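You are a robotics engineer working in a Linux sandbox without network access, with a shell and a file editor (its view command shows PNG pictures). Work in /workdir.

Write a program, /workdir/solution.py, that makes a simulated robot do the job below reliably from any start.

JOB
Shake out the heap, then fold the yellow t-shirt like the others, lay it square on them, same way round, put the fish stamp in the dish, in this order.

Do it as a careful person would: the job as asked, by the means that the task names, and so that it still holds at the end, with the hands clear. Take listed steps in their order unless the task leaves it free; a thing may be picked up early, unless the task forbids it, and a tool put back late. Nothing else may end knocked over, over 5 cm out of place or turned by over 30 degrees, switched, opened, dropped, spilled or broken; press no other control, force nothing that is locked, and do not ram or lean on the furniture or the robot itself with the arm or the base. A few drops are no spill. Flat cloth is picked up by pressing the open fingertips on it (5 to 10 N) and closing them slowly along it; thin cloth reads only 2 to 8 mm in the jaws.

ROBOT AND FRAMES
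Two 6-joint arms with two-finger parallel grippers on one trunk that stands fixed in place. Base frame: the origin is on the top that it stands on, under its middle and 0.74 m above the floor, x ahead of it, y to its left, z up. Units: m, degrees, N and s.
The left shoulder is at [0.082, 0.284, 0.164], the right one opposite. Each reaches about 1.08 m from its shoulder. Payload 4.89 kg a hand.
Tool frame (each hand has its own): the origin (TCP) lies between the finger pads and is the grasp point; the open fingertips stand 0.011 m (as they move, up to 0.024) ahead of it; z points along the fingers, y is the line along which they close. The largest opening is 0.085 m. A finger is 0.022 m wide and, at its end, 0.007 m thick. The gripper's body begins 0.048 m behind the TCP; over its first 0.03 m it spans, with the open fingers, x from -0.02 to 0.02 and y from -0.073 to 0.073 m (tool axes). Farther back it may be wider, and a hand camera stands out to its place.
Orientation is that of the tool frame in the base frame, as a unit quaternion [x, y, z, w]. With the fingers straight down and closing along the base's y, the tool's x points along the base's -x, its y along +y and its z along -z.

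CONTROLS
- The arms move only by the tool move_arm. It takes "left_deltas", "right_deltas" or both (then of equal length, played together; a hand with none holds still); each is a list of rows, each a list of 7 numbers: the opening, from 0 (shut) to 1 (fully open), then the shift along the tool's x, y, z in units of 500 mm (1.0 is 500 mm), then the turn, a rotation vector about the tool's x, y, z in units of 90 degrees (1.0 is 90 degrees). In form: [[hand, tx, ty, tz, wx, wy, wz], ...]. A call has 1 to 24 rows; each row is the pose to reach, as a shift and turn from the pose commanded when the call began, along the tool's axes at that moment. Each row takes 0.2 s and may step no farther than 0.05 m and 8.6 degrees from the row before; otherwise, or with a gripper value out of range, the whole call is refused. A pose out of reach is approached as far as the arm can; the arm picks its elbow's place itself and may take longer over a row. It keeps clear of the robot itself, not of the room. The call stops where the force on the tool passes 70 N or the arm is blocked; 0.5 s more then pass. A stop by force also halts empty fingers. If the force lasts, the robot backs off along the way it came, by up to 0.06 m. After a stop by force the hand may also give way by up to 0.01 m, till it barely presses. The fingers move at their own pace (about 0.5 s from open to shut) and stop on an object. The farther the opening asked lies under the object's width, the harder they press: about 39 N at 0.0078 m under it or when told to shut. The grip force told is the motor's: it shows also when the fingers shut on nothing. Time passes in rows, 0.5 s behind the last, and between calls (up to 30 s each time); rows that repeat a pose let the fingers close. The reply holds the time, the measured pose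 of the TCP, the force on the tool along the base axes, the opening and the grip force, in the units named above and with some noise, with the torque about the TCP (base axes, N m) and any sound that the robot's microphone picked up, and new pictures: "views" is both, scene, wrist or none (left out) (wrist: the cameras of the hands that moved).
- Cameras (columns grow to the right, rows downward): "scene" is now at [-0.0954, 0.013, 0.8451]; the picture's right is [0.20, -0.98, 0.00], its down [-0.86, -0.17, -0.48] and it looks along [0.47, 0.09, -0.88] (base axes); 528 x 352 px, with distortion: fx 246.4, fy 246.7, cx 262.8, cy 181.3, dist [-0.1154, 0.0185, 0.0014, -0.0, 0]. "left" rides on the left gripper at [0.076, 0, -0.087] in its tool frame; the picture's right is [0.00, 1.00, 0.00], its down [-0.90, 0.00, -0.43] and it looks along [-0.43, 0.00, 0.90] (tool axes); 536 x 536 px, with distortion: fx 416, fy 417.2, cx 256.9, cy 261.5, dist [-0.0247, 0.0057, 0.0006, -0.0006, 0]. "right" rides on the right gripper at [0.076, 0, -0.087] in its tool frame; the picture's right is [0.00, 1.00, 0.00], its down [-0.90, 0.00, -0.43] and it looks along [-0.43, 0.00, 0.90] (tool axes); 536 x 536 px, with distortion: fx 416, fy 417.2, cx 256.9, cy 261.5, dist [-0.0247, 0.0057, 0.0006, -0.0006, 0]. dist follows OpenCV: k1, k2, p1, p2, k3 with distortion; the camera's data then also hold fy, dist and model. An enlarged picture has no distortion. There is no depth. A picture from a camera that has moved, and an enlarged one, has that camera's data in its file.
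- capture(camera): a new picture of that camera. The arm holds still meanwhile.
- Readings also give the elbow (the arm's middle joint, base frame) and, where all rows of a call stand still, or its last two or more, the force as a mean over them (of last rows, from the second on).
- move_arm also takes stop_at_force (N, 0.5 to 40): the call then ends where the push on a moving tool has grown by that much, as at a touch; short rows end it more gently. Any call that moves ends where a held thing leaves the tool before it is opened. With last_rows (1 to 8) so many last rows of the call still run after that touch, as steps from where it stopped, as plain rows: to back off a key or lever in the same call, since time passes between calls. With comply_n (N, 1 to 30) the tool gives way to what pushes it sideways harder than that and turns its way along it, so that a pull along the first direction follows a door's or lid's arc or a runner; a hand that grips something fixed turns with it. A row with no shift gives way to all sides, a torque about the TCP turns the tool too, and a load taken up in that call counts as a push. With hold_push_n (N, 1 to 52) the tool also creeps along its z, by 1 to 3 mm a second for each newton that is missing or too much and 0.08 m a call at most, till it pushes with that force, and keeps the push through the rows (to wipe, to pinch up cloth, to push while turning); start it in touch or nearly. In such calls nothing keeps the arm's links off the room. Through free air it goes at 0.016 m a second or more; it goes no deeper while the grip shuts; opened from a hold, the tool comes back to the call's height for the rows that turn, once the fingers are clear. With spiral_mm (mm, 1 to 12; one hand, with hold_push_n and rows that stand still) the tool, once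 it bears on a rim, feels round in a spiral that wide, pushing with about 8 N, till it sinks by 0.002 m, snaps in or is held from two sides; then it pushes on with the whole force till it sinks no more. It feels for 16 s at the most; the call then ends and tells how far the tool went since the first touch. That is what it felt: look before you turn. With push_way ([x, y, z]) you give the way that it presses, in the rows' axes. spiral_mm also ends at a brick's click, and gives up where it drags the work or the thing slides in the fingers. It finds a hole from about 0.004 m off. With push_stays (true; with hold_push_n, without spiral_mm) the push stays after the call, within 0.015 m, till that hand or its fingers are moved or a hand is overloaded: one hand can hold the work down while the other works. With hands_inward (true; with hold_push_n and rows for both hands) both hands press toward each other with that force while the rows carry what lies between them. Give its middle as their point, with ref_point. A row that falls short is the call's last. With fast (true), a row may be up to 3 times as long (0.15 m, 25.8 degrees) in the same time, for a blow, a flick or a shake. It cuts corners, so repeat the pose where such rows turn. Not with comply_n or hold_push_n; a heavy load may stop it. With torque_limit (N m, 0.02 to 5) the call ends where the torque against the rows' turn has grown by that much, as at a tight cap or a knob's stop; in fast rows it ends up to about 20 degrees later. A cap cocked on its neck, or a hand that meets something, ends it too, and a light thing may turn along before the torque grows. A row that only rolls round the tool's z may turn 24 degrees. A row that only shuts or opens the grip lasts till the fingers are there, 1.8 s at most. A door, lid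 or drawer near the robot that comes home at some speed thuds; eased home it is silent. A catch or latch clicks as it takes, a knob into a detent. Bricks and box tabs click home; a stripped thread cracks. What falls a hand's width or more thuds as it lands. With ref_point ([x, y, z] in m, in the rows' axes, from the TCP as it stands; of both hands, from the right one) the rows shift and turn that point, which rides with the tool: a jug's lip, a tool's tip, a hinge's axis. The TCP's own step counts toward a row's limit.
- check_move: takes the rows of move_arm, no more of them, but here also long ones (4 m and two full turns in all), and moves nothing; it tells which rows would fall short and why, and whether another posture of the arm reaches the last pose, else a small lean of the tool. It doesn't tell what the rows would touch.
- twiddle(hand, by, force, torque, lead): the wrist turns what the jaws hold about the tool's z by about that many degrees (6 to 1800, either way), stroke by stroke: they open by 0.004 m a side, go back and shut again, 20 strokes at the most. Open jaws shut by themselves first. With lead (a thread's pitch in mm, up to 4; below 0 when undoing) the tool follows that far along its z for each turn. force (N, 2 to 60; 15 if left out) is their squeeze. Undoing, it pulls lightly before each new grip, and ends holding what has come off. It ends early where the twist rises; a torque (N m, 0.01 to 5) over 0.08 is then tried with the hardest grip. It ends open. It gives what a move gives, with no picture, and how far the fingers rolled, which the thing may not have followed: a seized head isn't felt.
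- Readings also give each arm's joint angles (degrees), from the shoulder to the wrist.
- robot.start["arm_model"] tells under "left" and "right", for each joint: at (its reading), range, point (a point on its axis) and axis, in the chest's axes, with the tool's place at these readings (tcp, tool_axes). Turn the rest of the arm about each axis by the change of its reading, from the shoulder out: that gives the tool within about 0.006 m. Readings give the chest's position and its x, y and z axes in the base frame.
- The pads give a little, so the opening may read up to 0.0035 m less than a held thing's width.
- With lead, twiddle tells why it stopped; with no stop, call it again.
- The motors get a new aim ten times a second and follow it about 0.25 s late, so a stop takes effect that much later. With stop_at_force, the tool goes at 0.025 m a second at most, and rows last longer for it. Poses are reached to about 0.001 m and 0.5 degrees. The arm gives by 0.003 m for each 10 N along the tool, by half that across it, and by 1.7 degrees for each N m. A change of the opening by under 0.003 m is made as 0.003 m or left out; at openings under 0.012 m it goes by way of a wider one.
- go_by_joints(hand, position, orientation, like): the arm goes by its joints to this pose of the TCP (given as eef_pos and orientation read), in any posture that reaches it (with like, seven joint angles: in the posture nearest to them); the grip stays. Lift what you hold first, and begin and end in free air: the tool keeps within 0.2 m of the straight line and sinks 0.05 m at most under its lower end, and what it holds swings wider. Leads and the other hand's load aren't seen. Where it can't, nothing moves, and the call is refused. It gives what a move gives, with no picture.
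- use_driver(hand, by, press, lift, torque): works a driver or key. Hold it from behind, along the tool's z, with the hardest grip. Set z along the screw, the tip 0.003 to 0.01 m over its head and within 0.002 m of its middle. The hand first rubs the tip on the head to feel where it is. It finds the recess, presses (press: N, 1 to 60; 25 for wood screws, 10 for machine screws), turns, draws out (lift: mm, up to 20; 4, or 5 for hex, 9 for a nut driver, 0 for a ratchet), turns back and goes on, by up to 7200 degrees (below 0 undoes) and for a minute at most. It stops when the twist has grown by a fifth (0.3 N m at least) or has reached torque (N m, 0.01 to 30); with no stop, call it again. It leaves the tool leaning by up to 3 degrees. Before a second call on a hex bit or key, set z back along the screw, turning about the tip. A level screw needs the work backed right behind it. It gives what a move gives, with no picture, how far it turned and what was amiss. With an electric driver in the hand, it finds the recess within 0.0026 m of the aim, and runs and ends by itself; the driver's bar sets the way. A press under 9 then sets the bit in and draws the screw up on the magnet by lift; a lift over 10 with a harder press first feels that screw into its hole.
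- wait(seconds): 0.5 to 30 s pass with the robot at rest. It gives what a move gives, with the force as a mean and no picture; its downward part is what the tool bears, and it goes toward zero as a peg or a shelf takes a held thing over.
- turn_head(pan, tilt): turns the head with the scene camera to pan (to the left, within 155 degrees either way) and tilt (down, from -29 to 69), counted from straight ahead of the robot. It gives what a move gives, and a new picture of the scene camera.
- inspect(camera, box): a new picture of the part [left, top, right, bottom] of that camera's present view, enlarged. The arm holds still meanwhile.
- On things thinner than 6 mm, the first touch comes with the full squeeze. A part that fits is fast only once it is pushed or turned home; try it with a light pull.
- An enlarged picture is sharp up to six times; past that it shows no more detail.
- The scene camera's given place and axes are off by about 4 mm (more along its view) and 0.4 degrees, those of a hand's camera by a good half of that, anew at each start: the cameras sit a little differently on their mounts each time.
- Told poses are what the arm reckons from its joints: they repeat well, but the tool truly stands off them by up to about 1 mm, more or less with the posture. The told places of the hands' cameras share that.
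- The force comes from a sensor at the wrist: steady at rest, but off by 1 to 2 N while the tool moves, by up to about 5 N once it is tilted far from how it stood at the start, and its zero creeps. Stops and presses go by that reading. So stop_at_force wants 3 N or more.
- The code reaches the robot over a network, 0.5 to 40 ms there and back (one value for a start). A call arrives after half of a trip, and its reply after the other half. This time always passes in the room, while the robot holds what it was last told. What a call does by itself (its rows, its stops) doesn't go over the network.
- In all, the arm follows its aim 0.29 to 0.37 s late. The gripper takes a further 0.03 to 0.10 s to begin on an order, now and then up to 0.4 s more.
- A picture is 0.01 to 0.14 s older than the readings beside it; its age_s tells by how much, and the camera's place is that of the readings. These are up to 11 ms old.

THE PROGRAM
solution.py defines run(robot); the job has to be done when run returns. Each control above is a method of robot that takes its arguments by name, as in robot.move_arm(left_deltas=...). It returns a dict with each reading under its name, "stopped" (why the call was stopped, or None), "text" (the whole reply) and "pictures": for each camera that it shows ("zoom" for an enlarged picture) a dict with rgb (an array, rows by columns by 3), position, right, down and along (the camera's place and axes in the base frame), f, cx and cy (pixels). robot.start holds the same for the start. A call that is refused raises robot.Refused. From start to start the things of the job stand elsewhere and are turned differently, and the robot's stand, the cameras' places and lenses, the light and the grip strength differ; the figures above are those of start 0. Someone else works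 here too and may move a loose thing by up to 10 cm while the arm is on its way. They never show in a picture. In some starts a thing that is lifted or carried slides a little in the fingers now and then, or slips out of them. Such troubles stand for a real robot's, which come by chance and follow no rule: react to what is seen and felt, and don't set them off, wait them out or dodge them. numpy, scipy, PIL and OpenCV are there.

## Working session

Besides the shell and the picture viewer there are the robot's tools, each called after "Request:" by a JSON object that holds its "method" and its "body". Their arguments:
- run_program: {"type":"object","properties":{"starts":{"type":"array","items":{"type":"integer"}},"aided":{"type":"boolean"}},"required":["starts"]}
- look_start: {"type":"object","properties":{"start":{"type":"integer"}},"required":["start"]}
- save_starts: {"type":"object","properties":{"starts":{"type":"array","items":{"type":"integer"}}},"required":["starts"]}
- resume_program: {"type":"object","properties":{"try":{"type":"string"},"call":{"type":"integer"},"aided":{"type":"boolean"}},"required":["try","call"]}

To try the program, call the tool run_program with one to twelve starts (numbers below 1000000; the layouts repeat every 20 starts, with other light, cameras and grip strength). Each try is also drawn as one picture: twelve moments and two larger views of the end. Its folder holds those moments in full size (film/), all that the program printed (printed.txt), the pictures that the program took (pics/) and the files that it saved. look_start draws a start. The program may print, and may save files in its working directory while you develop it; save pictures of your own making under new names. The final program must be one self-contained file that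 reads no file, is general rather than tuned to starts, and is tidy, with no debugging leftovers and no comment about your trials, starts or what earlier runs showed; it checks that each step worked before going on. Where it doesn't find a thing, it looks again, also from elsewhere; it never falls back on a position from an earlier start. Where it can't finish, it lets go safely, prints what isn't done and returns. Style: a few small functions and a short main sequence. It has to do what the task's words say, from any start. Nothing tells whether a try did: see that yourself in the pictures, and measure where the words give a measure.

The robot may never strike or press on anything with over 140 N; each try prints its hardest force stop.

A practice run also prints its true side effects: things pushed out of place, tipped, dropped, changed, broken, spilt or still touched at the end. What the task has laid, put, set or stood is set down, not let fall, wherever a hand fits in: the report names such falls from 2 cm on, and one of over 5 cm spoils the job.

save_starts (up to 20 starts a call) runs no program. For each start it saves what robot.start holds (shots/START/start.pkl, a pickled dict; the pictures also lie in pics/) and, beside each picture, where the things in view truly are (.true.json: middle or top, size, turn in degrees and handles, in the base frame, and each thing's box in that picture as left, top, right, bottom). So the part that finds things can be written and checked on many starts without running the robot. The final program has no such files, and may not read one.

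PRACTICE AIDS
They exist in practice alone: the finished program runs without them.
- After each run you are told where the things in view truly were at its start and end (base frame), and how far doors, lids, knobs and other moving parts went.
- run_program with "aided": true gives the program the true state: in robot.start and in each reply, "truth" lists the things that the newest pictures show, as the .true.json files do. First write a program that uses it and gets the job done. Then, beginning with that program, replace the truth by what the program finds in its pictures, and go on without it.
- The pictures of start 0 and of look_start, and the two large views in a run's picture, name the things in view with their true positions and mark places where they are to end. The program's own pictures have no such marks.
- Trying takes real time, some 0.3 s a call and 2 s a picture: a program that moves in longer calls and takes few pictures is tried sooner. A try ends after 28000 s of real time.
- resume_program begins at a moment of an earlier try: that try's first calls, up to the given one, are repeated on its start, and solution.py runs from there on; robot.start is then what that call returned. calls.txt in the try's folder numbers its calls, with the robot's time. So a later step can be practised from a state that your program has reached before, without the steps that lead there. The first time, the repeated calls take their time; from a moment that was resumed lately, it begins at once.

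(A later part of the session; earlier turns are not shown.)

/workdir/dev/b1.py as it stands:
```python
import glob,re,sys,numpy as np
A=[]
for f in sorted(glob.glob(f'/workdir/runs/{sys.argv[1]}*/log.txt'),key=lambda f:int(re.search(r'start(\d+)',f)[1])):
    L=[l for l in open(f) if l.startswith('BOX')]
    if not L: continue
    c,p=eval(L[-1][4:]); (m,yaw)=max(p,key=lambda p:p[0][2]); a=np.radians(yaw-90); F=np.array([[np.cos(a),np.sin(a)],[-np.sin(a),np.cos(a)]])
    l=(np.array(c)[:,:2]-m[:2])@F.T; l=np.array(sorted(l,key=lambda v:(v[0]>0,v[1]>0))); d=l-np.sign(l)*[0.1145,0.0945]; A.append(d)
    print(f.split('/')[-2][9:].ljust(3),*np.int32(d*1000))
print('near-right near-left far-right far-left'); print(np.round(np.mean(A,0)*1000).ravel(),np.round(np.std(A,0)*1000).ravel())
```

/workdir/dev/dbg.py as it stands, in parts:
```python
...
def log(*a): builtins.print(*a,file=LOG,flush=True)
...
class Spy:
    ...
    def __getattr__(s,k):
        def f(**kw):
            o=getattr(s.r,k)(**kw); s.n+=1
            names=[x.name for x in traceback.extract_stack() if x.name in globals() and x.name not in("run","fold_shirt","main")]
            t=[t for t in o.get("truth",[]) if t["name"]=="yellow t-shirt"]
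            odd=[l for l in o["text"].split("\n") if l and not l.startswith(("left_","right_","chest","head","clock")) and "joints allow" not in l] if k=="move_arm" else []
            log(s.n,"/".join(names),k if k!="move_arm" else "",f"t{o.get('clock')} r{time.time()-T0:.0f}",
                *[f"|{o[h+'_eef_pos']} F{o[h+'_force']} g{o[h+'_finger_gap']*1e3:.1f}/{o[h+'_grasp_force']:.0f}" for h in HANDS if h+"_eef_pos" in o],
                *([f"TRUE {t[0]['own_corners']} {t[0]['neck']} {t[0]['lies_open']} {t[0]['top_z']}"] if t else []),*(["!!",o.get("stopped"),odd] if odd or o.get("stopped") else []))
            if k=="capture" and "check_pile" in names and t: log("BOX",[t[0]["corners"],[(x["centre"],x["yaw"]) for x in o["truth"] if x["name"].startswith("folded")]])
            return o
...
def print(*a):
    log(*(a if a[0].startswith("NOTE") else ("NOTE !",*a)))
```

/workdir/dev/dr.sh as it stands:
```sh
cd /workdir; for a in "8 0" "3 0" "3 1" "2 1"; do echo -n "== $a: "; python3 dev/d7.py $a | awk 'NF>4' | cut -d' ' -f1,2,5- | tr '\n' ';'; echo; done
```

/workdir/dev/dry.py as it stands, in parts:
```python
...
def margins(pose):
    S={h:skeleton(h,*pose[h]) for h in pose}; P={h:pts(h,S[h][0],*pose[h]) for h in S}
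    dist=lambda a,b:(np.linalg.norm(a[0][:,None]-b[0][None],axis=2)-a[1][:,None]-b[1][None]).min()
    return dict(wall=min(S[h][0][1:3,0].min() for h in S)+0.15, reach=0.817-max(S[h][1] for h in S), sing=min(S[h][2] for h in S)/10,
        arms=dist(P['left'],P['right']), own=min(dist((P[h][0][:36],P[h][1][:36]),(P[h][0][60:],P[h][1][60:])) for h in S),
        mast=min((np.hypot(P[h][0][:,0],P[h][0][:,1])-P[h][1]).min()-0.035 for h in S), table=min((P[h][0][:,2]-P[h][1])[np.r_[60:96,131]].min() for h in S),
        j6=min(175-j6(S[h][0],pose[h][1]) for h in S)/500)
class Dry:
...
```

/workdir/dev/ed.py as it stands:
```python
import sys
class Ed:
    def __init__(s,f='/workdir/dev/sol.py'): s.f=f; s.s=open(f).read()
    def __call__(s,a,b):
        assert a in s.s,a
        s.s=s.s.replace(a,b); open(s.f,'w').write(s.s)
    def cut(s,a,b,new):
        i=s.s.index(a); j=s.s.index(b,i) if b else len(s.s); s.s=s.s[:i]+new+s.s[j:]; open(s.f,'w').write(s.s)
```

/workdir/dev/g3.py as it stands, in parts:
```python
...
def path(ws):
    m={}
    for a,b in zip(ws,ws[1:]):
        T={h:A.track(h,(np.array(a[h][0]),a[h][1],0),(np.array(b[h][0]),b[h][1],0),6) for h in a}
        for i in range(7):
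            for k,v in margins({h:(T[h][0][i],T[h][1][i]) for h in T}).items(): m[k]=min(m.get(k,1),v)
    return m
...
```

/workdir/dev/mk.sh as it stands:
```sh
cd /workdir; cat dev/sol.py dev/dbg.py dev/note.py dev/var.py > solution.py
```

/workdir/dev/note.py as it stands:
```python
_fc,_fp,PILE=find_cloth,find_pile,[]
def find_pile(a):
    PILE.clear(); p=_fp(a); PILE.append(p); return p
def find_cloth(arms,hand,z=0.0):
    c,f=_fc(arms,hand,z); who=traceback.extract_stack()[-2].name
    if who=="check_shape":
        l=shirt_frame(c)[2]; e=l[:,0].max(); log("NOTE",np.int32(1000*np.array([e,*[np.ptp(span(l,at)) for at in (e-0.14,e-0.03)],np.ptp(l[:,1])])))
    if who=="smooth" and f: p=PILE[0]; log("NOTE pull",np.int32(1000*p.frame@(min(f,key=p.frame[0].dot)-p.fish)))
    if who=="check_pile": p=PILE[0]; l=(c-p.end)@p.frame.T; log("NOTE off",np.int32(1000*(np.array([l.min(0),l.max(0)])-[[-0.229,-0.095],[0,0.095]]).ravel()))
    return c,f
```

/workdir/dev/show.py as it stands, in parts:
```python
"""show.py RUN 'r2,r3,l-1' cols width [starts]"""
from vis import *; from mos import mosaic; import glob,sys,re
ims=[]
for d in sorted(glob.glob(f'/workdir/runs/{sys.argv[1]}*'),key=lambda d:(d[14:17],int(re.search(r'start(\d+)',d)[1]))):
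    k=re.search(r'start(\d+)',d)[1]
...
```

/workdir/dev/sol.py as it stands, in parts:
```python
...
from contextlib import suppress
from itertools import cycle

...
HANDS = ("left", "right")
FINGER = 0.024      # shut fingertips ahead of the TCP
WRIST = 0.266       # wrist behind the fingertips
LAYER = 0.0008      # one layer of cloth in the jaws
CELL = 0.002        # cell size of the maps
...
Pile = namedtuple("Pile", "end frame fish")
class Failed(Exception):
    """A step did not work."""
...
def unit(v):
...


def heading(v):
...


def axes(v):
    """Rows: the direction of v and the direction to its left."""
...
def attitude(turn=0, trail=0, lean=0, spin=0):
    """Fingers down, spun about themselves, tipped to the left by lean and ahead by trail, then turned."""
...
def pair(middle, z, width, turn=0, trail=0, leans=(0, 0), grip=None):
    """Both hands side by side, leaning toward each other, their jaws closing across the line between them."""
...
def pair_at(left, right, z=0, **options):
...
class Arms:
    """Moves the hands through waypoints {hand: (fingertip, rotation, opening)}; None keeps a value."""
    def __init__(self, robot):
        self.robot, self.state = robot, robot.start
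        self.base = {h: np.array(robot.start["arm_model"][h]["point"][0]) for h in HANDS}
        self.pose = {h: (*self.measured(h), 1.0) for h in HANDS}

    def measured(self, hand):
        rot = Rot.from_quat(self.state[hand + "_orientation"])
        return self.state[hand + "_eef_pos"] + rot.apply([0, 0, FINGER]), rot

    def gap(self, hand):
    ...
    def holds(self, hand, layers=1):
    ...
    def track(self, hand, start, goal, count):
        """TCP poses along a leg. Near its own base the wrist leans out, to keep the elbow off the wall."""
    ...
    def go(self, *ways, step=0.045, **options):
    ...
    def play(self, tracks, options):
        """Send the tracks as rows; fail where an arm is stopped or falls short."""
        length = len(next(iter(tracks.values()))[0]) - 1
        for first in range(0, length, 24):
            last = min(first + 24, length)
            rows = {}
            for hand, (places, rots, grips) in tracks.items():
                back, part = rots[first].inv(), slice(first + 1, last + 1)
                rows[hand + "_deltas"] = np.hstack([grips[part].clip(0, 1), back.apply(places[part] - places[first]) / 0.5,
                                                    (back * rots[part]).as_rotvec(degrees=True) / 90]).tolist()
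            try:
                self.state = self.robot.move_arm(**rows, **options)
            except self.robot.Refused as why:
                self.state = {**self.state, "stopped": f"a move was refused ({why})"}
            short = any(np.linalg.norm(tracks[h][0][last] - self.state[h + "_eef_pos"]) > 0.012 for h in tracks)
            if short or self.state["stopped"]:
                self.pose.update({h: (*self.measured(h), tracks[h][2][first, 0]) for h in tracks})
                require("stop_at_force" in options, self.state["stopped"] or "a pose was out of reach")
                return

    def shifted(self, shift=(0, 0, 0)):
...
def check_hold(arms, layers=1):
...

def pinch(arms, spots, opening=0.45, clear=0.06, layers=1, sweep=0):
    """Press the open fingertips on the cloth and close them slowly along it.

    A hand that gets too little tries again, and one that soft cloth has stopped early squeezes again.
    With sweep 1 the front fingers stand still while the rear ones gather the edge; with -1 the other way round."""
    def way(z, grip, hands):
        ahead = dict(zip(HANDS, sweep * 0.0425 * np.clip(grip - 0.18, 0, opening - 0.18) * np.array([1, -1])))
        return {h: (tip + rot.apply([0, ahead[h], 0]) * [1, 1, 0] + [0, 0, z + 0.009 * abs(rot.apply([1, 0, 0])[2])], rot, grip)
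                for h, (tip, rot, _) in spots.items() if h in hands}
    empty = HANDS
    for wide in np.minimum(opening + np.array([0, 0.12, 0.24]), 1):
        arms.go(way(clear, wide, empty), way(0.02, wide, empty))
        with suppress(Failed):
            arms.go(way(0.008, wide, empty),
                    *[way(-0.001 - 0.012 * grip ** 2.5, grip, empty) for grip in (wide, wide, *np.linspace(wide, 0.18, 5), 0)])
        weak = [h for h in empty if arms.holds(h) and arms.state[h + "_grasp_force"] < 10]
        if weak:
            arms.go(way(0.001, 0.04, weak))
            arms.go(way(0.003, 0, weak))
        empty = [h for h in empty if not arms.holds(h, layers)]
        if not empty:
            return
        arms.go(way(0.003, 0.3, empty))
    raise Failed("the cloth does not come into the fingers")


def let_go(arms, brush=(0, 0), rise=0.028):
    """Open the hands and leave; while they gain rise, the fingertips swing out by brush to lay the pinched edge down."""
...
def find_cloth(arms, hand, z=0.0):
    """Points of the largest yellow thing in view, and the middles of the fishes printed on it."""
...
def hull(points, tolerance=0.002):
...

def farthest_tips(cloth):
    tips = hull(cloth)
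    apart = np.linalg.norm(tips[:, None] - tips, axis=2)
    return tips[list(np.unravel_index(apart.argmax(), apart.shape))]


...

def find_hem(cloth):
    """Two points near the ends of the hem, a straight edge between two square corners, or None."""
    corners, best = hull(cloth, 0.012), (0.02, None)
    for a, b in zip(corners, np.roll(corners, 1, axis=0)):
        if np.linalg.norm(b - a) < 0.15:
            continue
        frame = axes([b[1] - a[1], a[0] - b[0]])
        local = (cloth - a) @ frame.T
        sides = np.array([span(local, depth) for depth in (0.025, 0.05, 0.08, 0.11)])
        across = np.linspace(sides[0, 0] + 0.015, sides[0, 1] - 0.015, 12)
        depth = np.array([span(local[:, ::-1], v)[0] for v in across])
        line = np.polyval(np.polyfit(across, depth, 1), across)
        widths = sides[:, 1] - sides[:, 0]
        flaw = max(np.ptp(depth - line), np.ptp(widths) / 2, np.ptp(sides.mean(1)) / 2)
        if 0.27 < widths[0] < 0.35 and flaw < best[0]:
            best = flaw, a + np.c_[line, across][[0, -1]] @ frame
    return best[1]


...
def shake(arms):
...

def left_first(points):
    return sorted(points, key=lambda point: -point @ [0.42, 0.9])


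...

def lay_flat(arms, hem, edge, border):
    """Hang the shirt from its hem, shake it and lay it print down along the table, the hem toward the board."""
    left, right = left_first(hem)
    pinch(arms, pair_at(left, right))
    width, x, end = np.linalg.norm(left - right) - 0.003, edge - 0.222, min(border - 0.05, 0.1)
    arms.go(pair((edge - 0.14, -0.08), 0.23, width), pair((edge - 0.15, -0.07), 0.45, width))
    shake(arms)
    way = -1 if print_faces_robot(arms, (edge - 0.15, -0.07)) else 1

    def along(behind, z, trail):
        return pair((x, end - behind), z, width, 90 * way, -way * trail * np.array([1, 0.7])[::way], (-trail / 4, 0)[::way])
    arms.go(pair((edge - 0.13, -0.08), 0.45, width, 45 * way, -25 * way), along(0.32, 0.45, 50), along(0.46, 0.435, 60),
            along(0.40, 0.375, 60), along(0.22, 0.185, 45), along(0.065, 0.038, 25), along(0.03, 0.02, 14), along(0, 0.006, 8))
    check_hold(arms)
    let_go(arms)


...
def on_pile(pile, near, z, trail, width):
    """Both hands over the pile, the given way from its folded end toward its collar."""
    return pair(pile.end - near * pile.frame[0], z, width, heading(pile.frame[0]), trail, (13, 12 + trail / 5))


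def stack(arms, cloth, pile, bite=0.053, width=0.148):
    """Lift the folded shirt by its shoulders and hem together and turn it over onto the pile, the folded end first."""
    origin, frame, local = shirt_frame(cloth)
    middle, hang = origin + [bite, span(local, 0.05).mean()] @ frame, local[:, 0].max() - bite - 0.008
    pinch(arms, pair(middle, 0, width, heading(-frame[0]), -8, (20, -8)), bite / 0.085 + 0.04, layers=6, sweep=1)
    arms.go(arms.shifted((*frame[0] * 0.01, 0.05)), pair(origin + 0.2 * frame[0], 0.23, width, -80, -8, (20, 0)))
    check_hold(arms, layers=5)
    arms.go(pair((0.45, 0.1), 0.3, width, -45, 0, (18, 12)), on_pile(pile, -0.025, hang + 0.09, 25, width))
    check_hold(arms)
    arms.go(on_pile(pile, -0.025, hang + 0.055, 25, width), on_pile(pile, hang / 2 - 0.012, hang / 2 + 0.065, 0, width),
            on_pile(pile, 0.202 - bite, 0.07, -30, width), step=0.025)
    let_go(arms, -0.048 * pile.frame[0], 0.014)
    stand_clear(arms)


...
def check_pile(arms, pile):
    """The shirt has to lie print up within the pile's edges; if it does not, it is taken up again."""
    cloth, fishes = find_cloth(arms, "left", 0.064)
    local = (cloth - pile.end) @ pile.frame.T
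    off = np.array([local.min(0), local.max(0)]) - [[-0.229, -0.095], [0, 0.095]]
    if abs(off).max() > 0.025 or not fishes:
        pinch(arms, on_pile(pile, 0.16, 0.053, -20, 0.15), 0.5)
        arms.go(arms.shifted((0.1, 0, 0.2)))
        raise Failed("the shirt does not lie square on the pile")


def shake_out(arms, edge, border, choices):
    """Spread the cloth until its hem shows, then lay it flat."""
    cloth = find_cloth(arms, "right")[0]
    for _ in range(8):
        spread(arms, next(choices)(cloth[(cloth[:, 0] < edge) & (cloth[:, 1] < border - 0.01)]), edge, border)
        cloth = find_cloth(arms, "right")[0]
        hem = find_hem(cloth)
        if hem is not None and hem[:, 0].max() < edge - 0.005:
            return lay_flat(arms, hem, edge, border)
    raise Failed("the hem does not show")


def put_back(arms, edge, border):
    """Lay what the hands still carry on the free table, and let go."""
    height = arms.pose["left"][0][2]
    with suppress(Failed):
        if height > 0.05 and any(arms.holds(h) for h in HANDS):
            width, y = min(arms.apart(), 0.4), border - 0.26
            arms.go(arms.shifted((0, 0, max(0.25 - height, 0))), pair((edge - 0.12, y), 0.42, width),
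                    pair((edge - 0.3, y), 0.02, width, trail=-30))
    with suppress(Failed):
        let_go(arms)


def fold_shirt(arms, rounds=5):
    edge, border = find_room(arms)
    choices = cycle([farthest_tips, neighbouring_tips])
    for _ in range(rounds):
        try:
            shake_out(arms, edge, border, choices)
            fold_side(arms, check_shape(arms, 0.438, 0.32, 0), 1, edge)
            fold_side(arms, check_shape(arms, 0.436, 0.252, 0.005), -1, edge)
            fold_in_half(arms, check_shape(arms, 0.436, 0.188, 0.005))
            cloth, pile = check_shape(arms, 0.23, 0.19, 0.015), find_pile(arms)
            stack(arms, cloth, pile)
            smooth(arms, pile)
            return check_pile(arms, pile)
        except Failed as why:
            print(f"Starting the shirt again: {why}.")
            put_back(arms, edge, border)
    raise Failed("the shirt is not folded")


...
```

View /workdir/pics/m.png

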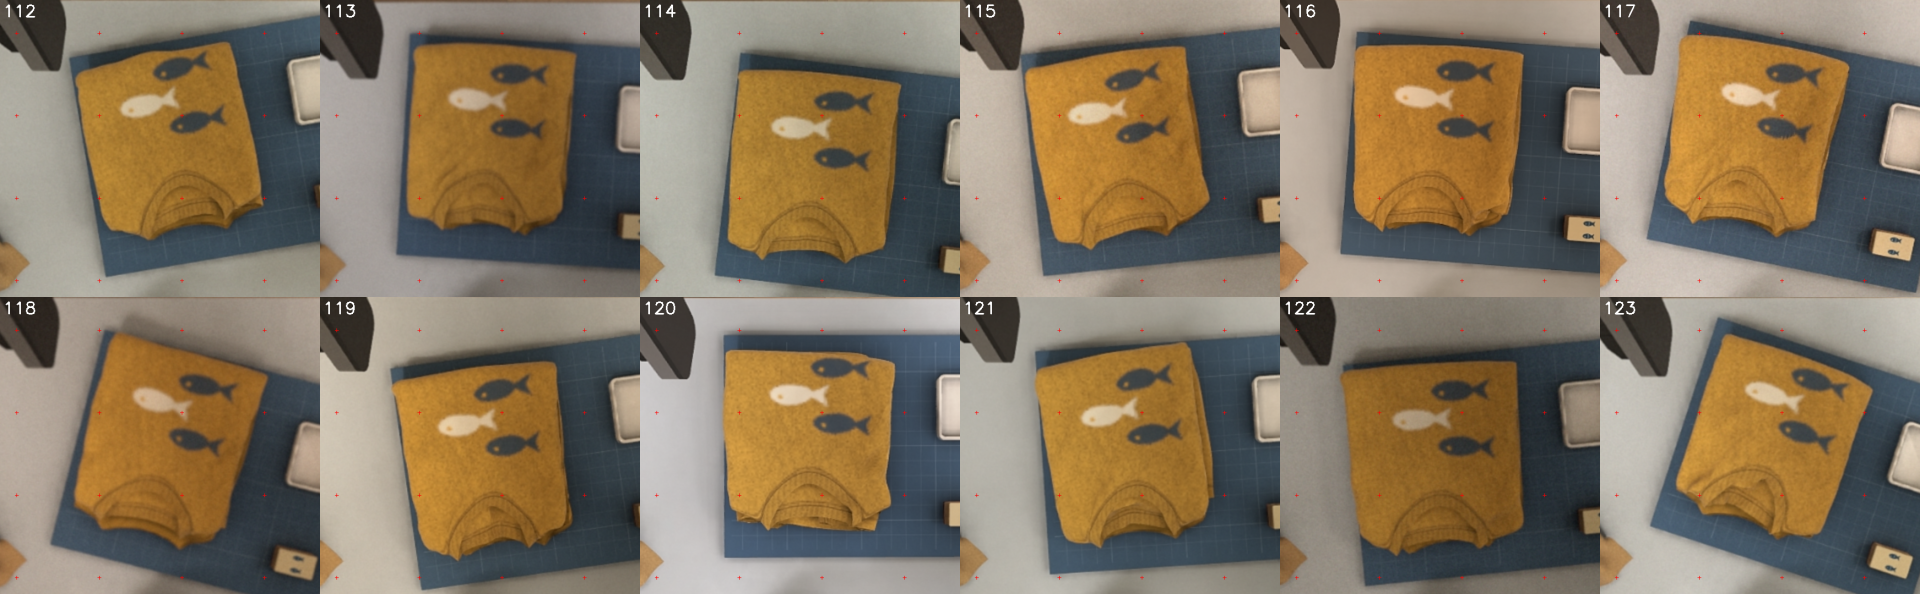

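```bash
cd /workdir; sed -i 's/"clock")) and "joints allow"/"clock","stops so far")) and "joints allow"/' dev/dbg.py; for r in 025 026 027; do python3 dev/b1.py $r 2>/dev/null| tail -1; done; sed 's/ TRUE.*!!/ !!/; s/ TRUE.*//; s/ !! None ..stops so far: 1..//' runs/030_start120/log.txt | sed -n '5,56p' | grep -v capture | sed 's/shake_out\///; s/find_cloth\/find_cloth\/surveys\///' | cut -c1-165; python3 dev/show.py 030 'r1:8' 7 270 120
```

```text
[nan] [nan]
[nan] [nan]
[ 13.   3.  14.  -9. -21.  -9. -15.  -4.] [12.  9.  7.  7. 11. 11.  7. 10.]
5 spread/pinch  t6.9 r15 |[0.3778, -0.0191, 0.0444] F[0.1, -0.2, -0.3] g38.0/0 |[0.4842, -0.1969, 0.0445] F[-0.1, -0.3, 0.1] g38.0/0
6 spread/pinch  t14.4 r153 |[0.3788, -0.0205, 0.0283] F[-0.9, -1.1, 12.5] g6.7/4 |[0.4858, -0.1958, 0.0272] F[0.1, 1.7, 10.5] g6.1/6
7 spread/pinch  t16.0 r179 |[0.379, -0.0199, 0.0285] F[0.5, -0.7, 7.9] g5.5/6 |[0.4848, -0.1966, 0.0277] F[0.3, 1.1, 4.9] g5.2/6
8 spread/pinch  t17.5 r205 |[0.3786, -0.0199, 0.0287] F[0.2, -1.3, 5.8] g4.1/32 |[0.4845, -0.1964, 0.0279] F[0.6, 0.2, 2.9] g4.1/33
9 spread  t20.2 r248 |[0.5177, 0.0043, 0.384] F[-0.1, -1.0, -0.3] g4.1/33 |[0.5178, -0.1927, 0.384] F[0.2, 0.3, -0.7] g3.5/33
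10 spread  t25.4 r325 |[0.5179, 0.1156, 0.3842] F[0.0, -1.9, -0.5] g4.1/32 |[0.5182, -0.3041, 0.3842] F[-0.3, 2.1, -0.2] g3.5/33
11 spread  t27.5 r352 |[0.5175, 0.128, 0.3843] F[-0.2, -4.0, -0.6] g4.1/33 |[0.5184, -0.3147, 0.3843] F[0.2, 3.5, -0.8] g3.5/33 !! stopped in row 8 (right hand): the
12 spread  t28.4 r364 |[0.5591, 0.1176, 0.384] F[0.1, -1.1, -0.1] g4.1/33 |[0.5576, -0.3065, 0.384] F[-0.3, 1.4, 0.3] g3.5/33
13 spread/shake  t30.7 r396 |[0.5586, 0.1172, 0.384] F[0.5, -1.0, -0.1] g4.1/33 |[0.5572, -0.3062, 0.3837] F[-0.1, 1.0, -0.1] g3.5/32
14 spread  t35.0 r465 |[0.2549, 0.1205, 0.0416] F[0.0, -2.3, -0.4] g3.5/33 |[0.256, -0.3057, 0.04] F[0.4, 1.8, -0.7] g3.5/33
15 spread/let_go  t37.2 r480 |[0.2547, 0.1199, 0.1166] F[-1.2, -0.7, -0.4] g29.6/0 |[0.2557, -0.3058, 0.1151] F[-0.2, 0.7, -1.1] g29.6/0
16 stand_clear  t40.5 r485 |[0.3693, 0.3802, 0.4253] F[-0.5, -0.8, -0.3] g84.7/0 |[0.4262, -0.1009, 0.4925] F[0.0, 0.1, -0.4] g85.3/0
18 lay_flat/pinch  t44.2 r490 |[0.5011, 0.0914, 0.0438] F[0.6, 0.2, 0.0] g38.3/0 |[0.5026, -0.2061, 0.0438] F[-0.2, 0.2, 0.4] g38.3/0
19 lay_flat/pinch  t47.4 r519 |[0.5016, 0.0916, 0.026] F[-1.0, -0.2, 7.9] g2.3/32 |[0.5027, -0.2053, 0.0263] F[0.3, 0.0, 6.6] g1.2/33
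20 lay_flat  t50.3 r550 |[0.4284, 0.0754, 0.4738] F[0.7, -0.7, -1.3] g2.3/33 |[0.4274, -0.2169, 0.473] F[0.7, 0.3, -0.9] g0.9/32
21 lay_flat/shake  t52.6 r567 |[0.4287, 0.0755, 0.4738] F[0.4, -0.8, -0.1] g2.3/33 |[0.4276, -0.2161, 0.4736] F[0.3, 0.5, 0.2] g0.3/33
NOTE ! Starting the shirt again: a hand does not hold the shirt.
22 put_back  t55.9 r598 |[0.2886, 0.0544, 0.0414] F[-0.5, -0.6, 0.3] g2.3/33 |[0.2913, -0.2395, 0.0397] F[0.0, 0.8, -0.7] g0.0/33
23 put_back/let_go  t58.0 r612 |[0.2889, 0.0541, 0.1163] F[-1.0, -0.4, -0.7] g29.3/0 |[0.2904, -0.2397, 0.1147] F[0.1, 0.7, -0.7] g29.9/0
24 stand_clear  t61.3 r615 |[0.3692, 0.3797, 0.4253] F[0.1, -0.8, -0.2] g85.3/0 |[0.4262, -0.1014, 0.4927] F[0.1, 0.0, -0.6] g85.3/0
26 spread/pinch  t66.5 r622 |[0.4702, -0.2089, 0.1811] F[0.5, -0.8, 0.2] g45.5/0 |[0.3072, -0.2387, 0.1844] F[0.3, 0.6, -0.3] g45.5/0 !! None ['left hand out of reac
NOTE ! Starting the shirt again: a pose was out of reach.
27 put_back/let_go  t67.7 r624 |[0.4701, -0.2084, 0.1884] F[1.0, -0.7, 0.5] g29.6/0 |[0.307, -0.2387, 0.1911] F[0.3, 0.1, -0.5] g29.6/0 !! stopped in row 4 (left han
28 stand_clear  t73.0 r629 |[0.3682, 0.3804, 0.4223] F[0.0, -0.9, 0.4] g84.7/0 |[0.4263, -0.1005, 0.4935] F[0.1, 0.2, -1.2] g84.7/0
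30 spread/pinch  t77.6 r639 |[0.2893, 0.049, 0.0442] F[0.6, -0.2, 0.0] g38.0/0 |[0.5001, -0.2945, 0.0444] F[0.1, 0.3, 0.1] g38.3/0
31 spread/pinch  t85.1 r764 |[0.2906, 0.0485, 0.029] F[1.7, -1.5, 16.3] g8.1/11 |[0.5006, -0.2944, 0.0256] F[1.0, -0.2, 5.0] g3.2/33
32 spread  t88.2 r803 |[0.5185, 0.1029, 0.3838] F[0.6, -0.9, -0.9] g6.7/7 |[0.5181, -0.2907, 0.3844] F[0.3, 0.4, -0.7] g3.2/33
33 spread  t89.4 r817 |[0.5186, 0.1158, 0.3835] F[0.7, -0.5, -0.1] g6.7/7 |[0.5184, -0.3037, 0.3837] F[0.0, 0.8, -0.2] g3.2/33
34 spread  t94.2 r886 |[0.5178, 0.1601, 0.3833] F[0.4, -2.6, -0.5] g6.7/7 |[0.5186, -0.3484, 0.3838] F[-0.2, 2.9, -0.5] g3.2/33 !! stopped in row 21 (left hand): the
35 spread  t95.1 r898 |[0.5586, 0.1504, 0.3841] F[0.8, -1.4, -0.5] g6.7/7 |[0.5576, -0.338, 0.3845] F[-0.4, 0.8, -0.4] g3.2/33
36 spread/shake  t97.4 r921 |[0.5581, 0.1502, 0.3852] F[1.0, -1.4, -0.4] g6.7/7 |[0.5573, -0.3381, 0.3844] F[0.0, 1.1, -0.1] g3.2/33
37 spread  t101.7 r975 |[0.2713, 0.1523, 0.0429] F[-0.7, -2.1, -0.1] g6.7/6 |[0.2723, -0.3396, 0.0403] F[0.0, 2.0, -1.2] g3.2/32
38 spread/let_go  t103.8 r993 |[0.272, 0.1518, 0.1175] F[-0.8, -0.6, 0.2] g29.6/0 |[0.2721, -0.3393, 0.1161] F[-0.1, 0.7, -1.6] g30.4/0
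39 stand_clear  t107.1 r996 |[0.3694, 0.3808, 0.4243] F[0.1, -0.9, -0.3] g84.7/0 |[0.4254, -0.0997, 0.4925] F[0.1, 0.0, -0.5] g85.3/0
41 spread/pinch  t113.4 r1004 |[0.4681, 0.0895, 0.1567] F[0.2, -0.3, -0.1] g39.1/0 |[0.2656, 0.1262, 0.157] F[0.1, -0.4, -0.1] g40.3/0
42 spread/pinch  t114.9 r1008 |[0.4719, 0.0777, 0.0449] F[0.7, -0.9, 0.1] g39.1/0 |[0.2595, 0.1358, 0.0431] F[0.1, 0.1, 0.2] g37.1/0
43 spread/pinch  t118.7 r1049 |[0.4723, 0.0776, 0.0262] F[1.0, -1.6, 4.8] g1.7/32 |[0.2594, 0.1365, 0.0273] F[-1.3, -1.2, 14.6] g0.0/27
44 spread/pinch  t119.6 r1062 |[0.4723, 0.0776, 0.0261] F[1.0, -1.7, 4.7] g1.7/33 |[0.2594, 0.1356, 0.0271] F[0.2, 0.9, 4.4] g26.4/0
45 spread/pinch  t121.5 r1087 |[0.4723, 0.0777, 0.0261] F[0.7, -1.5, 5.0] g1.7/32 |[0.2592, 0.1355, 0.0428] F[0.3, 0.3, 0.6] g48.4/0
46 spread/pinch  t125.0 r1141 |[0.4723, 0.0777, 0.0262] F[0.9, -1.3, 4.8] g1.7/33 |[0.2594, 0.1358, 0.0281] F[-0.4, -3.0, 17.0] g2.0/28
47 spread  t126.9 r1161 |[0.4785, 0.0688, 0.2037] F[0.4, -0.8, -1.0] g1.7/33 |[0.284, 0.1028, 0.1928] F[0.1, -0.3, -0.3] g1.7/28 !! None ['right hand out of reach, a
NOTE ! Starting the shirt again: a pose was out of reach.
48 put_back  t128.2 r1175 |[0.4779, 0.0654, 0.2826] F[-0.1, -0.8, -0.1] g1.7/32 |[0.2857, 0.0992, 0.2646] F[0.0, 0.7, -0.6] g1.7/28 !! None ['left hand out of reach,
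49 put_back/let_go  t130.1 r1195 |[0.4779, 0.0654, 0.3225] F[0.3, -0.8, -0.2] g29.6/0 |[0.2858, 0.0991, 0.2908] F[0.1, -0.1, -0.4] g29.6/0 !! None ['right hand out o
50 stand_clear  t131.7 r1198 |[0.4729, 0.079, 0.3265] F[0.0, -0.5, -0.3] g3.5/0 |[0.2875, 0.0971, 0.2928] F[-0.5, 0.2, -0.1] g3.5/0 !! None ['right hand out of reach
NOTE ! Starting the shirt again: a pose was out of reach.
51 put_back  t132.8 r1199 |[0.4729, 0.0787, 0.3276] F[0.3, -1.1, -0.2] g0.0/26 |[0.3021, 0.0737, 0.3055] F[-0.4, 0.1, -0.3] g0.0/26 !! None ['left hand out of reach,
```

View /workdir/pics/m.png

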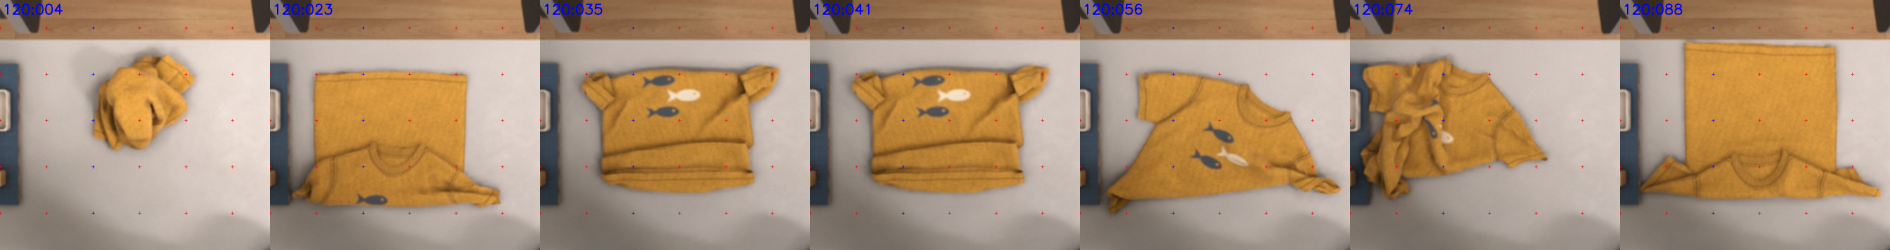

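```bash
cd /workdir; python3 - <<'EOF'
import glob,re,collections,numpy as np
G=collections.defaultdict(list)
for f in glob.glob('runs/02[5-8]*/log.txt')+glob.glob('runs/030*/log.txt'):
    L=[l for l in open(f) if '|' in l]
    for a,b in zip(L,L[1:]):
        if a.split()[1].endswith('pinch') and not b.split()[1].endswith('pinch'):
            G[a.split()[1]]+=[float(x) for x in re.findall(r' g([\d.]+)/',a)]
for k,v in G.items(): print(k,len(v),np.sort(v)[:10],np.median(v))
EOF
cat > dev/d10.py <<'EOF'
import sys; sys.path.insert(0,'/workdir/dev')
from dry import *; import sol; from sol import *
from multiprocessing import Pool
A=sol.Arms(Dry(0,lambda:[]))
CLEAR={"left":(np.array([0.36,0.38,0.40]),attitude(trail=-18),1),"right":(np.array([0.42,-0.1,0.47]),attitude(trail=-17),1)}
def seq(*ways):
    out=[]
    for a,b in zip(ways,ways[1:]):
        T={h:A.track(h,(np.array(a[h][0]),a[h][1],0),(np.array(b[h][0]),b[h][1],0),6) for h in HANDS}
        out+=[margins({h:(T[h][0][i],T[h][1][i]) for h in HANDS}) for i in range(1,7)]
    return {k:min(m[k] for m in out) for k in out[0]}
def ok(m): return m['arms']>0.024 and m['wall']>0.012 and m['reach']>0.012 and m['j6']>0 and m['mast']>0.01 and m['own']>0.005
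def job(a):
    y,ang,d,lean,tr=a; c=np.array([0.38,y]); v=np.array([-np.sin(np.radians(ang)),np.cos(np.radians(ang))])*d/2
    P=lambda z:pair_at(c+v,c-v,z,leans=(lean,lean),trail=tr)
    m=seq(CLEAR,P(0.12),P(0),P(0.15),pair((0.51,-0.09),0.36,d))
    return '.' if ok(m) else min(m,key=lambda k:m[k]-dict(arms=0.024,wall=0.012,reach=0.012,j6=0,mast=0.01,own=0.005).get(k,-1))[0]
if __name__=='__main__':
  angs=range(-120,121,10); ys=(0.12,0.04,-0.04,-0.12,-0.2,-0.28,-0.34)
  with Pool(8) as p:
    for d in (0.2,0.3):
        R=[np.reshape(p.map(job,[(y,a,d,l,0) for y in ys for a in angs]),(len(ys),-1)) for l in (0,10,20)]
        print(d,'turn -120..120, lean 0,10,20')
        for i,y in enumerate(ys): print(f'{y:6}',*[''.join(r[i]) for r in R],sep='   ')
EOF
time python3 dev/d10.py
```

```text
shake_out/spread/pinch 128 [1.7 2.  2.3 2.4 2.4 2.4 2.4 2.5 2.5 2.5] 3.6
shake_out/lay_flat/pinch 122 [1.2 1.5 1.5 1.5 1.5 1.5 1.5 1.6 1.6 1.6] 2.1
fold_side/fold_over/pinch 240 [1.2 1.5 1.5 1.8 1.9 1.9 1.9 1.9 1.9 1.9] 2.4
fold_in_half/fold_over/pinch 120 [1.5 1.5 1.5 1.5 2.  2.  2.  2.  2.  2. ] 3.3
stack/pinch 120 [5.2 5.9 6.4 6.4 6.4 6.4 6.5 6.7 6.7 6.7] 8.0
0.2 turn -120..120, lean 0,10,20
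  0.12   aaaa...................aa   aa......................a   aj......................a
  0.04   aaa...................aaa   aa.....................aa   a.......................a
 -0.04   aaa..................aaaa   a......................aa   a.......................a
 -0.12   aa...................aaaa   a......................aa   .......................aa
  -0.2   aaaaaa..............aaaaa   a.....................aaa   r.....................aaa
 -0.28   aaaaaaaa..........aaaaaaa   aaaaa................jaaa   rrr................aaaaaa
 -0.34   aaaaaaa..........aaaaaaaa   rraaa.............aajmmaa   rrrrr.............aaaaamm
0.3 turn -120..120, lean 0,10,20
  0.12   aj......................a   jj.......................   aaa.....................a
  0.04   a.......................a   j........................   aa......................a
 -0.04   a.......................a   ........................j   a......................aa
 -0.12   .......................aa   .......................jj   a.....................aaa
  -0.2   ......................jaa   r....................aaaa   rr...................aaaa
 -0.28   aaaaa..............aaaaaa   rrr................aaaaam   rrrr...............aaaaaa
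 -0.34   rraaa.............aaaamaa   rrrrr............aaaaaamm   rrrrr............aaaaaaam
real	0m23.147s
user	0m44.913s
sys	0m0.175s
```

```bash
cd /workdir/dev; cp sol.py sol_030.py; python3 - <<'EOF'
from ed import *
rep=Ed()
rep('from itertools import cycle','from itertools import cycle, product')
rep('LAYER = 0.0008 ','LAYER = 0.0007 ')
rep('clear=0.06, layers=1, sweep=0','clear=0.06, layers=2, sweep=0')
rep('layers=6, sweep=1','layers=7, sweep=1'); rep('check_hold(arms, layers=5)','check_hold(arms, layers=6)')
rep('''                self.pose.update({h: (*self.measured(h), tracks[h][2][first, 0]) for h in tracks})''',
    '''                self.pose.update({h: self.measured(h) for h in tracks})''')
rep('''{h: (*self.measured(h), 1.0) for h in HANDS}''','''{h: self.measured(h) for h in HANDS}''')
rep('''        return self.state[hand + "_eef_pos"] + rot.apply([0, 0, FINGER]), rot
''','''        opening = 0 if self.state[hand + "_grasp_force"] > 2 else min(self.gap(hand) / 0.085, 1)
        return self.state[hand + "_eef_pos"] + rot.apply([0, 0, FINGER]), rot, opening
''')
rep.cut('def farthest_tips(','def find_hem(','''def in_reach(a, b):
    """Far to the right, the arms would meet over two spots that lie behind one another."""
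    return a[1] + b[1] > -0.46 or abs(a[1] - b[1]) > abs(a[0] - b[0])


def farthest_tips(cloth, with_foremost):
    """The two tips that lie farthest apart; if asked for, the foremost tip is one of them."""
    tips = hull(cloth)
    firsts = tips[[tips[:, 0].argmax()]] if with_foremost else tips
    return max(product(firsts, tips), key=lambda ends: np.linalg.norm(ends[0] - ends[1]) * in_reach(*ends))


''')
rep.cut('def left_first(','def lay_flat(','''def take(arms, spots, clear):
    """Pinch two spots; where they lie behind one another, the wrists lean apart."""
    left, right = sorted(spots, key=lambda spot: -spot @ [0.17, 1])
    lean = np.interp(abs(heading(left - right) - 90), [35, 70], [0, 12])
    pinch(arms, pair_at(left, right, leans=(lean, lean)), clear=clear)


def draw_in(arms, width, edge, y):
    """Let the held cloth hang beyond the table's edge, draw it in over the edge and let go."""
    arms.go(pair((edge + 0.07, y), 0.31, width), pair((edge + 0.05, y), 0.125, width),
            pair((edge - 0.08, y), 0.037, width, trail=-20), pair((edge - 0.44 + max(width, 0.3) / 4, y), 0.02, width, trail=-30))
    let_go(arms)


def spread(arms, tips, edge, y):
    """Take the cloth by two tips, stretch and shake it, and lay it out."""
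    inward = 0.02 * unit(tips[1] - tips[0])
    take(arms, (tips[0] + inward, tips[1] - inward), clear=0.12)
    apart = arms.apart()
    arms.go(arms.shifted((0, 0, 0.15)), pair((edge - 0.06, y), 0.36, apart - 0.01))
    for wider, step in ((max(0.42, apart), 0.045), (0.535, 0.0025)):
        if not arms.state["stopped"]:
            arms.go(pair((edge - 0.06, y), 0.36, wider), step=step, stop_at_force=3)
    check_hold(arms)
    width = arms.apart() - 0.02
    arms.go(pair((edge - 0.02, y), 0.36, width))
    shake(arms)
    draw_in(arms, width, edge, y)


''')
rep('''    left, right = left_first(hem)
    pinch(arms, pair_at(left, right))
    width, x, end = np.linalg.norm(left - right) - 0.003,''','''    take(arms, hem, clear=0.06)
    width, x, end = arms.apart() - 0.003,''')
rep('pair(pile.end - near * pile.frame[0], z,','pair(pile.end + [-near, 0.003] @ pile.frame, z,')
rep.cut('def shake_out(','def fold_shirt(','''def shake_out(arms, edge, border, choices):
    """Spread the cloth until its hem shows, then lay it flat."""
    cloth = find_cloth(arms, "right")[0]
    for _ in range(8):
        on_table = cloth[(cloth[:, 0] < edge) & (cloth[:, 1] < border - 0.01)]
        spread(arms, farthest_tips(on_table, next(choices)), edge, border - 0.26)
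        cloth = find_cloth(arms, "right")[0]
        hem = find_hem(cloth)
        if hem is not None and hem[:, 0].max() < edge - 0.005 and in_reach(*hem):
            return lay_flat(arms, hem, edge, border)
    raise Failed("the hem does not show")


def put_back(arms, edge, y):
    """Lay what the hands may still carry on the free table, and let go."""
    height = arms.pose["left"][0][2]
    if height < 0.05 or all(grip for _, _, grip in arms.pose.values()):
        return let_go(arms)
    width = arms.apart() if all(arms.holds(h) for h in HANDS) else 0.17
    arms.go(arms.shifted((0, 0, max(0.25 - height, 0))), pair((edge - 0.12, y), 0.42, width))
    draw_in(arms, width, edge, y)


''')
rep('cycle([farthest_tips, neighbouring_tips])','cycle([False, True])')
rep('''            put_back(arms, edge, border)
''','''            with suppress(Failed):
                put_back(arms, edge, border - 0.26)
''')
EOF
cat > d11.py <<'EOF'
from d10 import *
f=lambda m:' '.join(f'{k} {v:.3f}' for k,v in m.items() if v<0.035)
for y in (-0.13,-0.07):
  for w in (0.148,0.17,0.2,0.24,0.3,0.42,0.51):
    e=0.57; W=[pair((e-0.12,y),0.42,w),pair((e+0.07,y),0.31,w),pair((e+0.05,y),0.125,w),pair((e-0.08,y),0.037,w,trail=-20),pair((e-0.44+max(w,0.3)/4,y),0.02,w,trail=-30),pair((e-0.44+max(w,0.3)/4,y),0.095,w,trail=-30),CLEAR]
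    print(y,w,f(seq(*W)))
for c,a in (((0.37,0.44),0),((0.33,0.41),10),((0.365,0.43),-17)):
    F=axes([np.cos(np.radians(a)),np.sin(np.radians(a))]); p=Pile(c+0.115*F[0],F,0)
    sh=lambda P,s:{h:(np.array(P[h][0])+s,P[h][1],0) for h in P}
    for w in (0.148,0.17,0.2):
        P=on_pile(p,0.16,0.053,-20,0.15); G=pair((0.45,-0.1),0.42,w)
        print('pile',w,f(seq(CLEAR,sh(P,[0,0,0.06]),P,sh(P,[0.1,0,0.2]),G)),'|',f(seq(on_pile(p,-0.025,0.25,25,0.148),G)),'|',f(seq(pair((0.35,-0.12),0.23,0.148,-80,-8,(20,0)),G)))
EOF
python3 d11.py
```

```text
-0.13 0.148 
-0.13 0.17 
-0.13 0.2 
-0.13 0.24 
-0.13 0.3 
-0.13 0.42 
-0.13 0.51 
-0.07 0.148 
-0.07 0.17 
-0.07 0.2 
-0.07 0.24 
-0.07 0.3 
-0.07 0.42 
-0.07 0.51 
pile 0.148 reach -0.027 |  | 
pile 0.17 reach -0.027 |  | 
pile 0.2 reach -0.027 |  | 
pile 0.148 reach -0.004 arms 0.029 |  | 
pile 0.17 reach -0.004 arms 0.029 |  | 
pile 0.2 reach -0.004 arms 0.029 |  | 
pile 0.148 reach 0.012 |  | 
pile 0.17 reach 0.012 |  | 
pile 0.2 reach 0.012 |  | 
```

```bash
cd /workdir/dev; sed -i 's/sh(P,\[0.1,0,0.2\])/sh(P,[0.04,-0.08,0.25])/; s/for y in (-0.13,-0.07)/for y in ()/; s/for w in (0.148,0.17,0.2):/for w in (0.17,):/' d11.py; python3 d11.py; python3 - <<'EOF'
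from ed import *
rep=Ed()
rep('arms.shifted((0.1, 0, 0.2))','arms.shifted((0.04, -0.08, 0.25))')
EOF
cat > var.py <<'EOF'
def once(name,nth,act,caller=None):
    f=globals()[name]; n=[0]
    def g(arms,*a,**k):
        if caller is None or caller in [x.name for x in traceback.extract_stack()]:
            n[0]+=1
            if n[0]==nth: log("NOTE FORCED",name,nth,caller); return act(f,arms,*a,**k)
        return f(arms,*a,**k)
    return {name:g}
def fail(f,arms,*a,**k): raise Failed("forced")
def slip(h):
    def act(f,arms,*a,**k): arms.go({h:(None,None,0.4)},{h:(None,None,0.4)},{h:(None,None,0.4)}); arms.go({h:(None,None,0)}); return f(arms,*a,**k)
    return act
def shape(f,arms,l,w,z): return f(arms,0.1,w,z)
def off(f,arms,p): 
    g=globals(); fc=g["find_cloth"]; g["find_cloth"]=lambda *a:(fc(*a)[0],[])
    try: f(arms,p)
    finally: g["find_cloth"]=fc
def vary(v):
    return {"put_stamp":lambda a:0,**[lambda:once("check_hold",1,fail,"lay_flat"),lambda:once("check_shape",1,shape),lambda:once("check_shape",2,shape),lambda:once("check_shape",3,shape),lambda:once("check_shape",4,shape),
      lambda:once("check_pile",1,off),lambda:once("shake",2,slip("right")),lambda:once("shake",2,slip("left")),lambda:once("shake",1,slip("right")),lambda:once("check_hold",1,fail,"stack"),
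      lambda:once("check_hold",1,slip("left"),"stack"),lambda:once("check_pile",1,off)][v%12]()}
EOF
sh mk.sh; sh dr.sh
```

```text
pile 0.17  |  | 
pile 0.17 arms 0.029 |  | 
pile 0.17  |  | 
== 8 0: 20 lay_flat j6 0.025@17;22 let_go wall 0.033@6;23 stand_clear wall 0.028@1;31 pinch wall 0.020@14;38 pinch j6 0.030@22;39 pinch j6 0.030@0;40 pinch j6 0.032@0;41 pinch j6 0.032@0;45 pinch arms 0.032@22;49 stack arms 0.034@4;52 let_go reach 0.019@7;
== 3 0: 20 lay_flat j6 0.022@17;23 stand_clear wall 0.028@1;31 pinch wall 0.017@14;38 pinch j6 0.032@22;39 pinch j6 0.032@0;40 pinch j6 0.033@0;41 pinch j6 0.033@0;46 pinch reach 0.034@22 arms 0.030@22;50 stack arms 0.029@4;
== 3 1: 21 lay_flat j6 0.030@11;22 let_go j6 0.030@5;32 pinch wall 0.017@14;39 pinch j6 0.032@22;40 pinch j6 0.032@0;41 pinch j6 0.033@0;42 pinch j6 0.033@0;47 pinch reach 0.034@22 arms 0.030@22;51 stack arms 0.029@4;
== 2 1: 21 lay_flat j6 0.029@11;22 let_go j6 0.029@0;32 pinch wall 0.020@14;39 pinch j6 0.030@22;40 pinch j6 0.030@0;41 pinch j6 0.032@0;42 pinch j6 0.032@0;46 pinch arms 0.032@22;50 stack arms 0.034@4;53 let_go reach 0.031@7;
```

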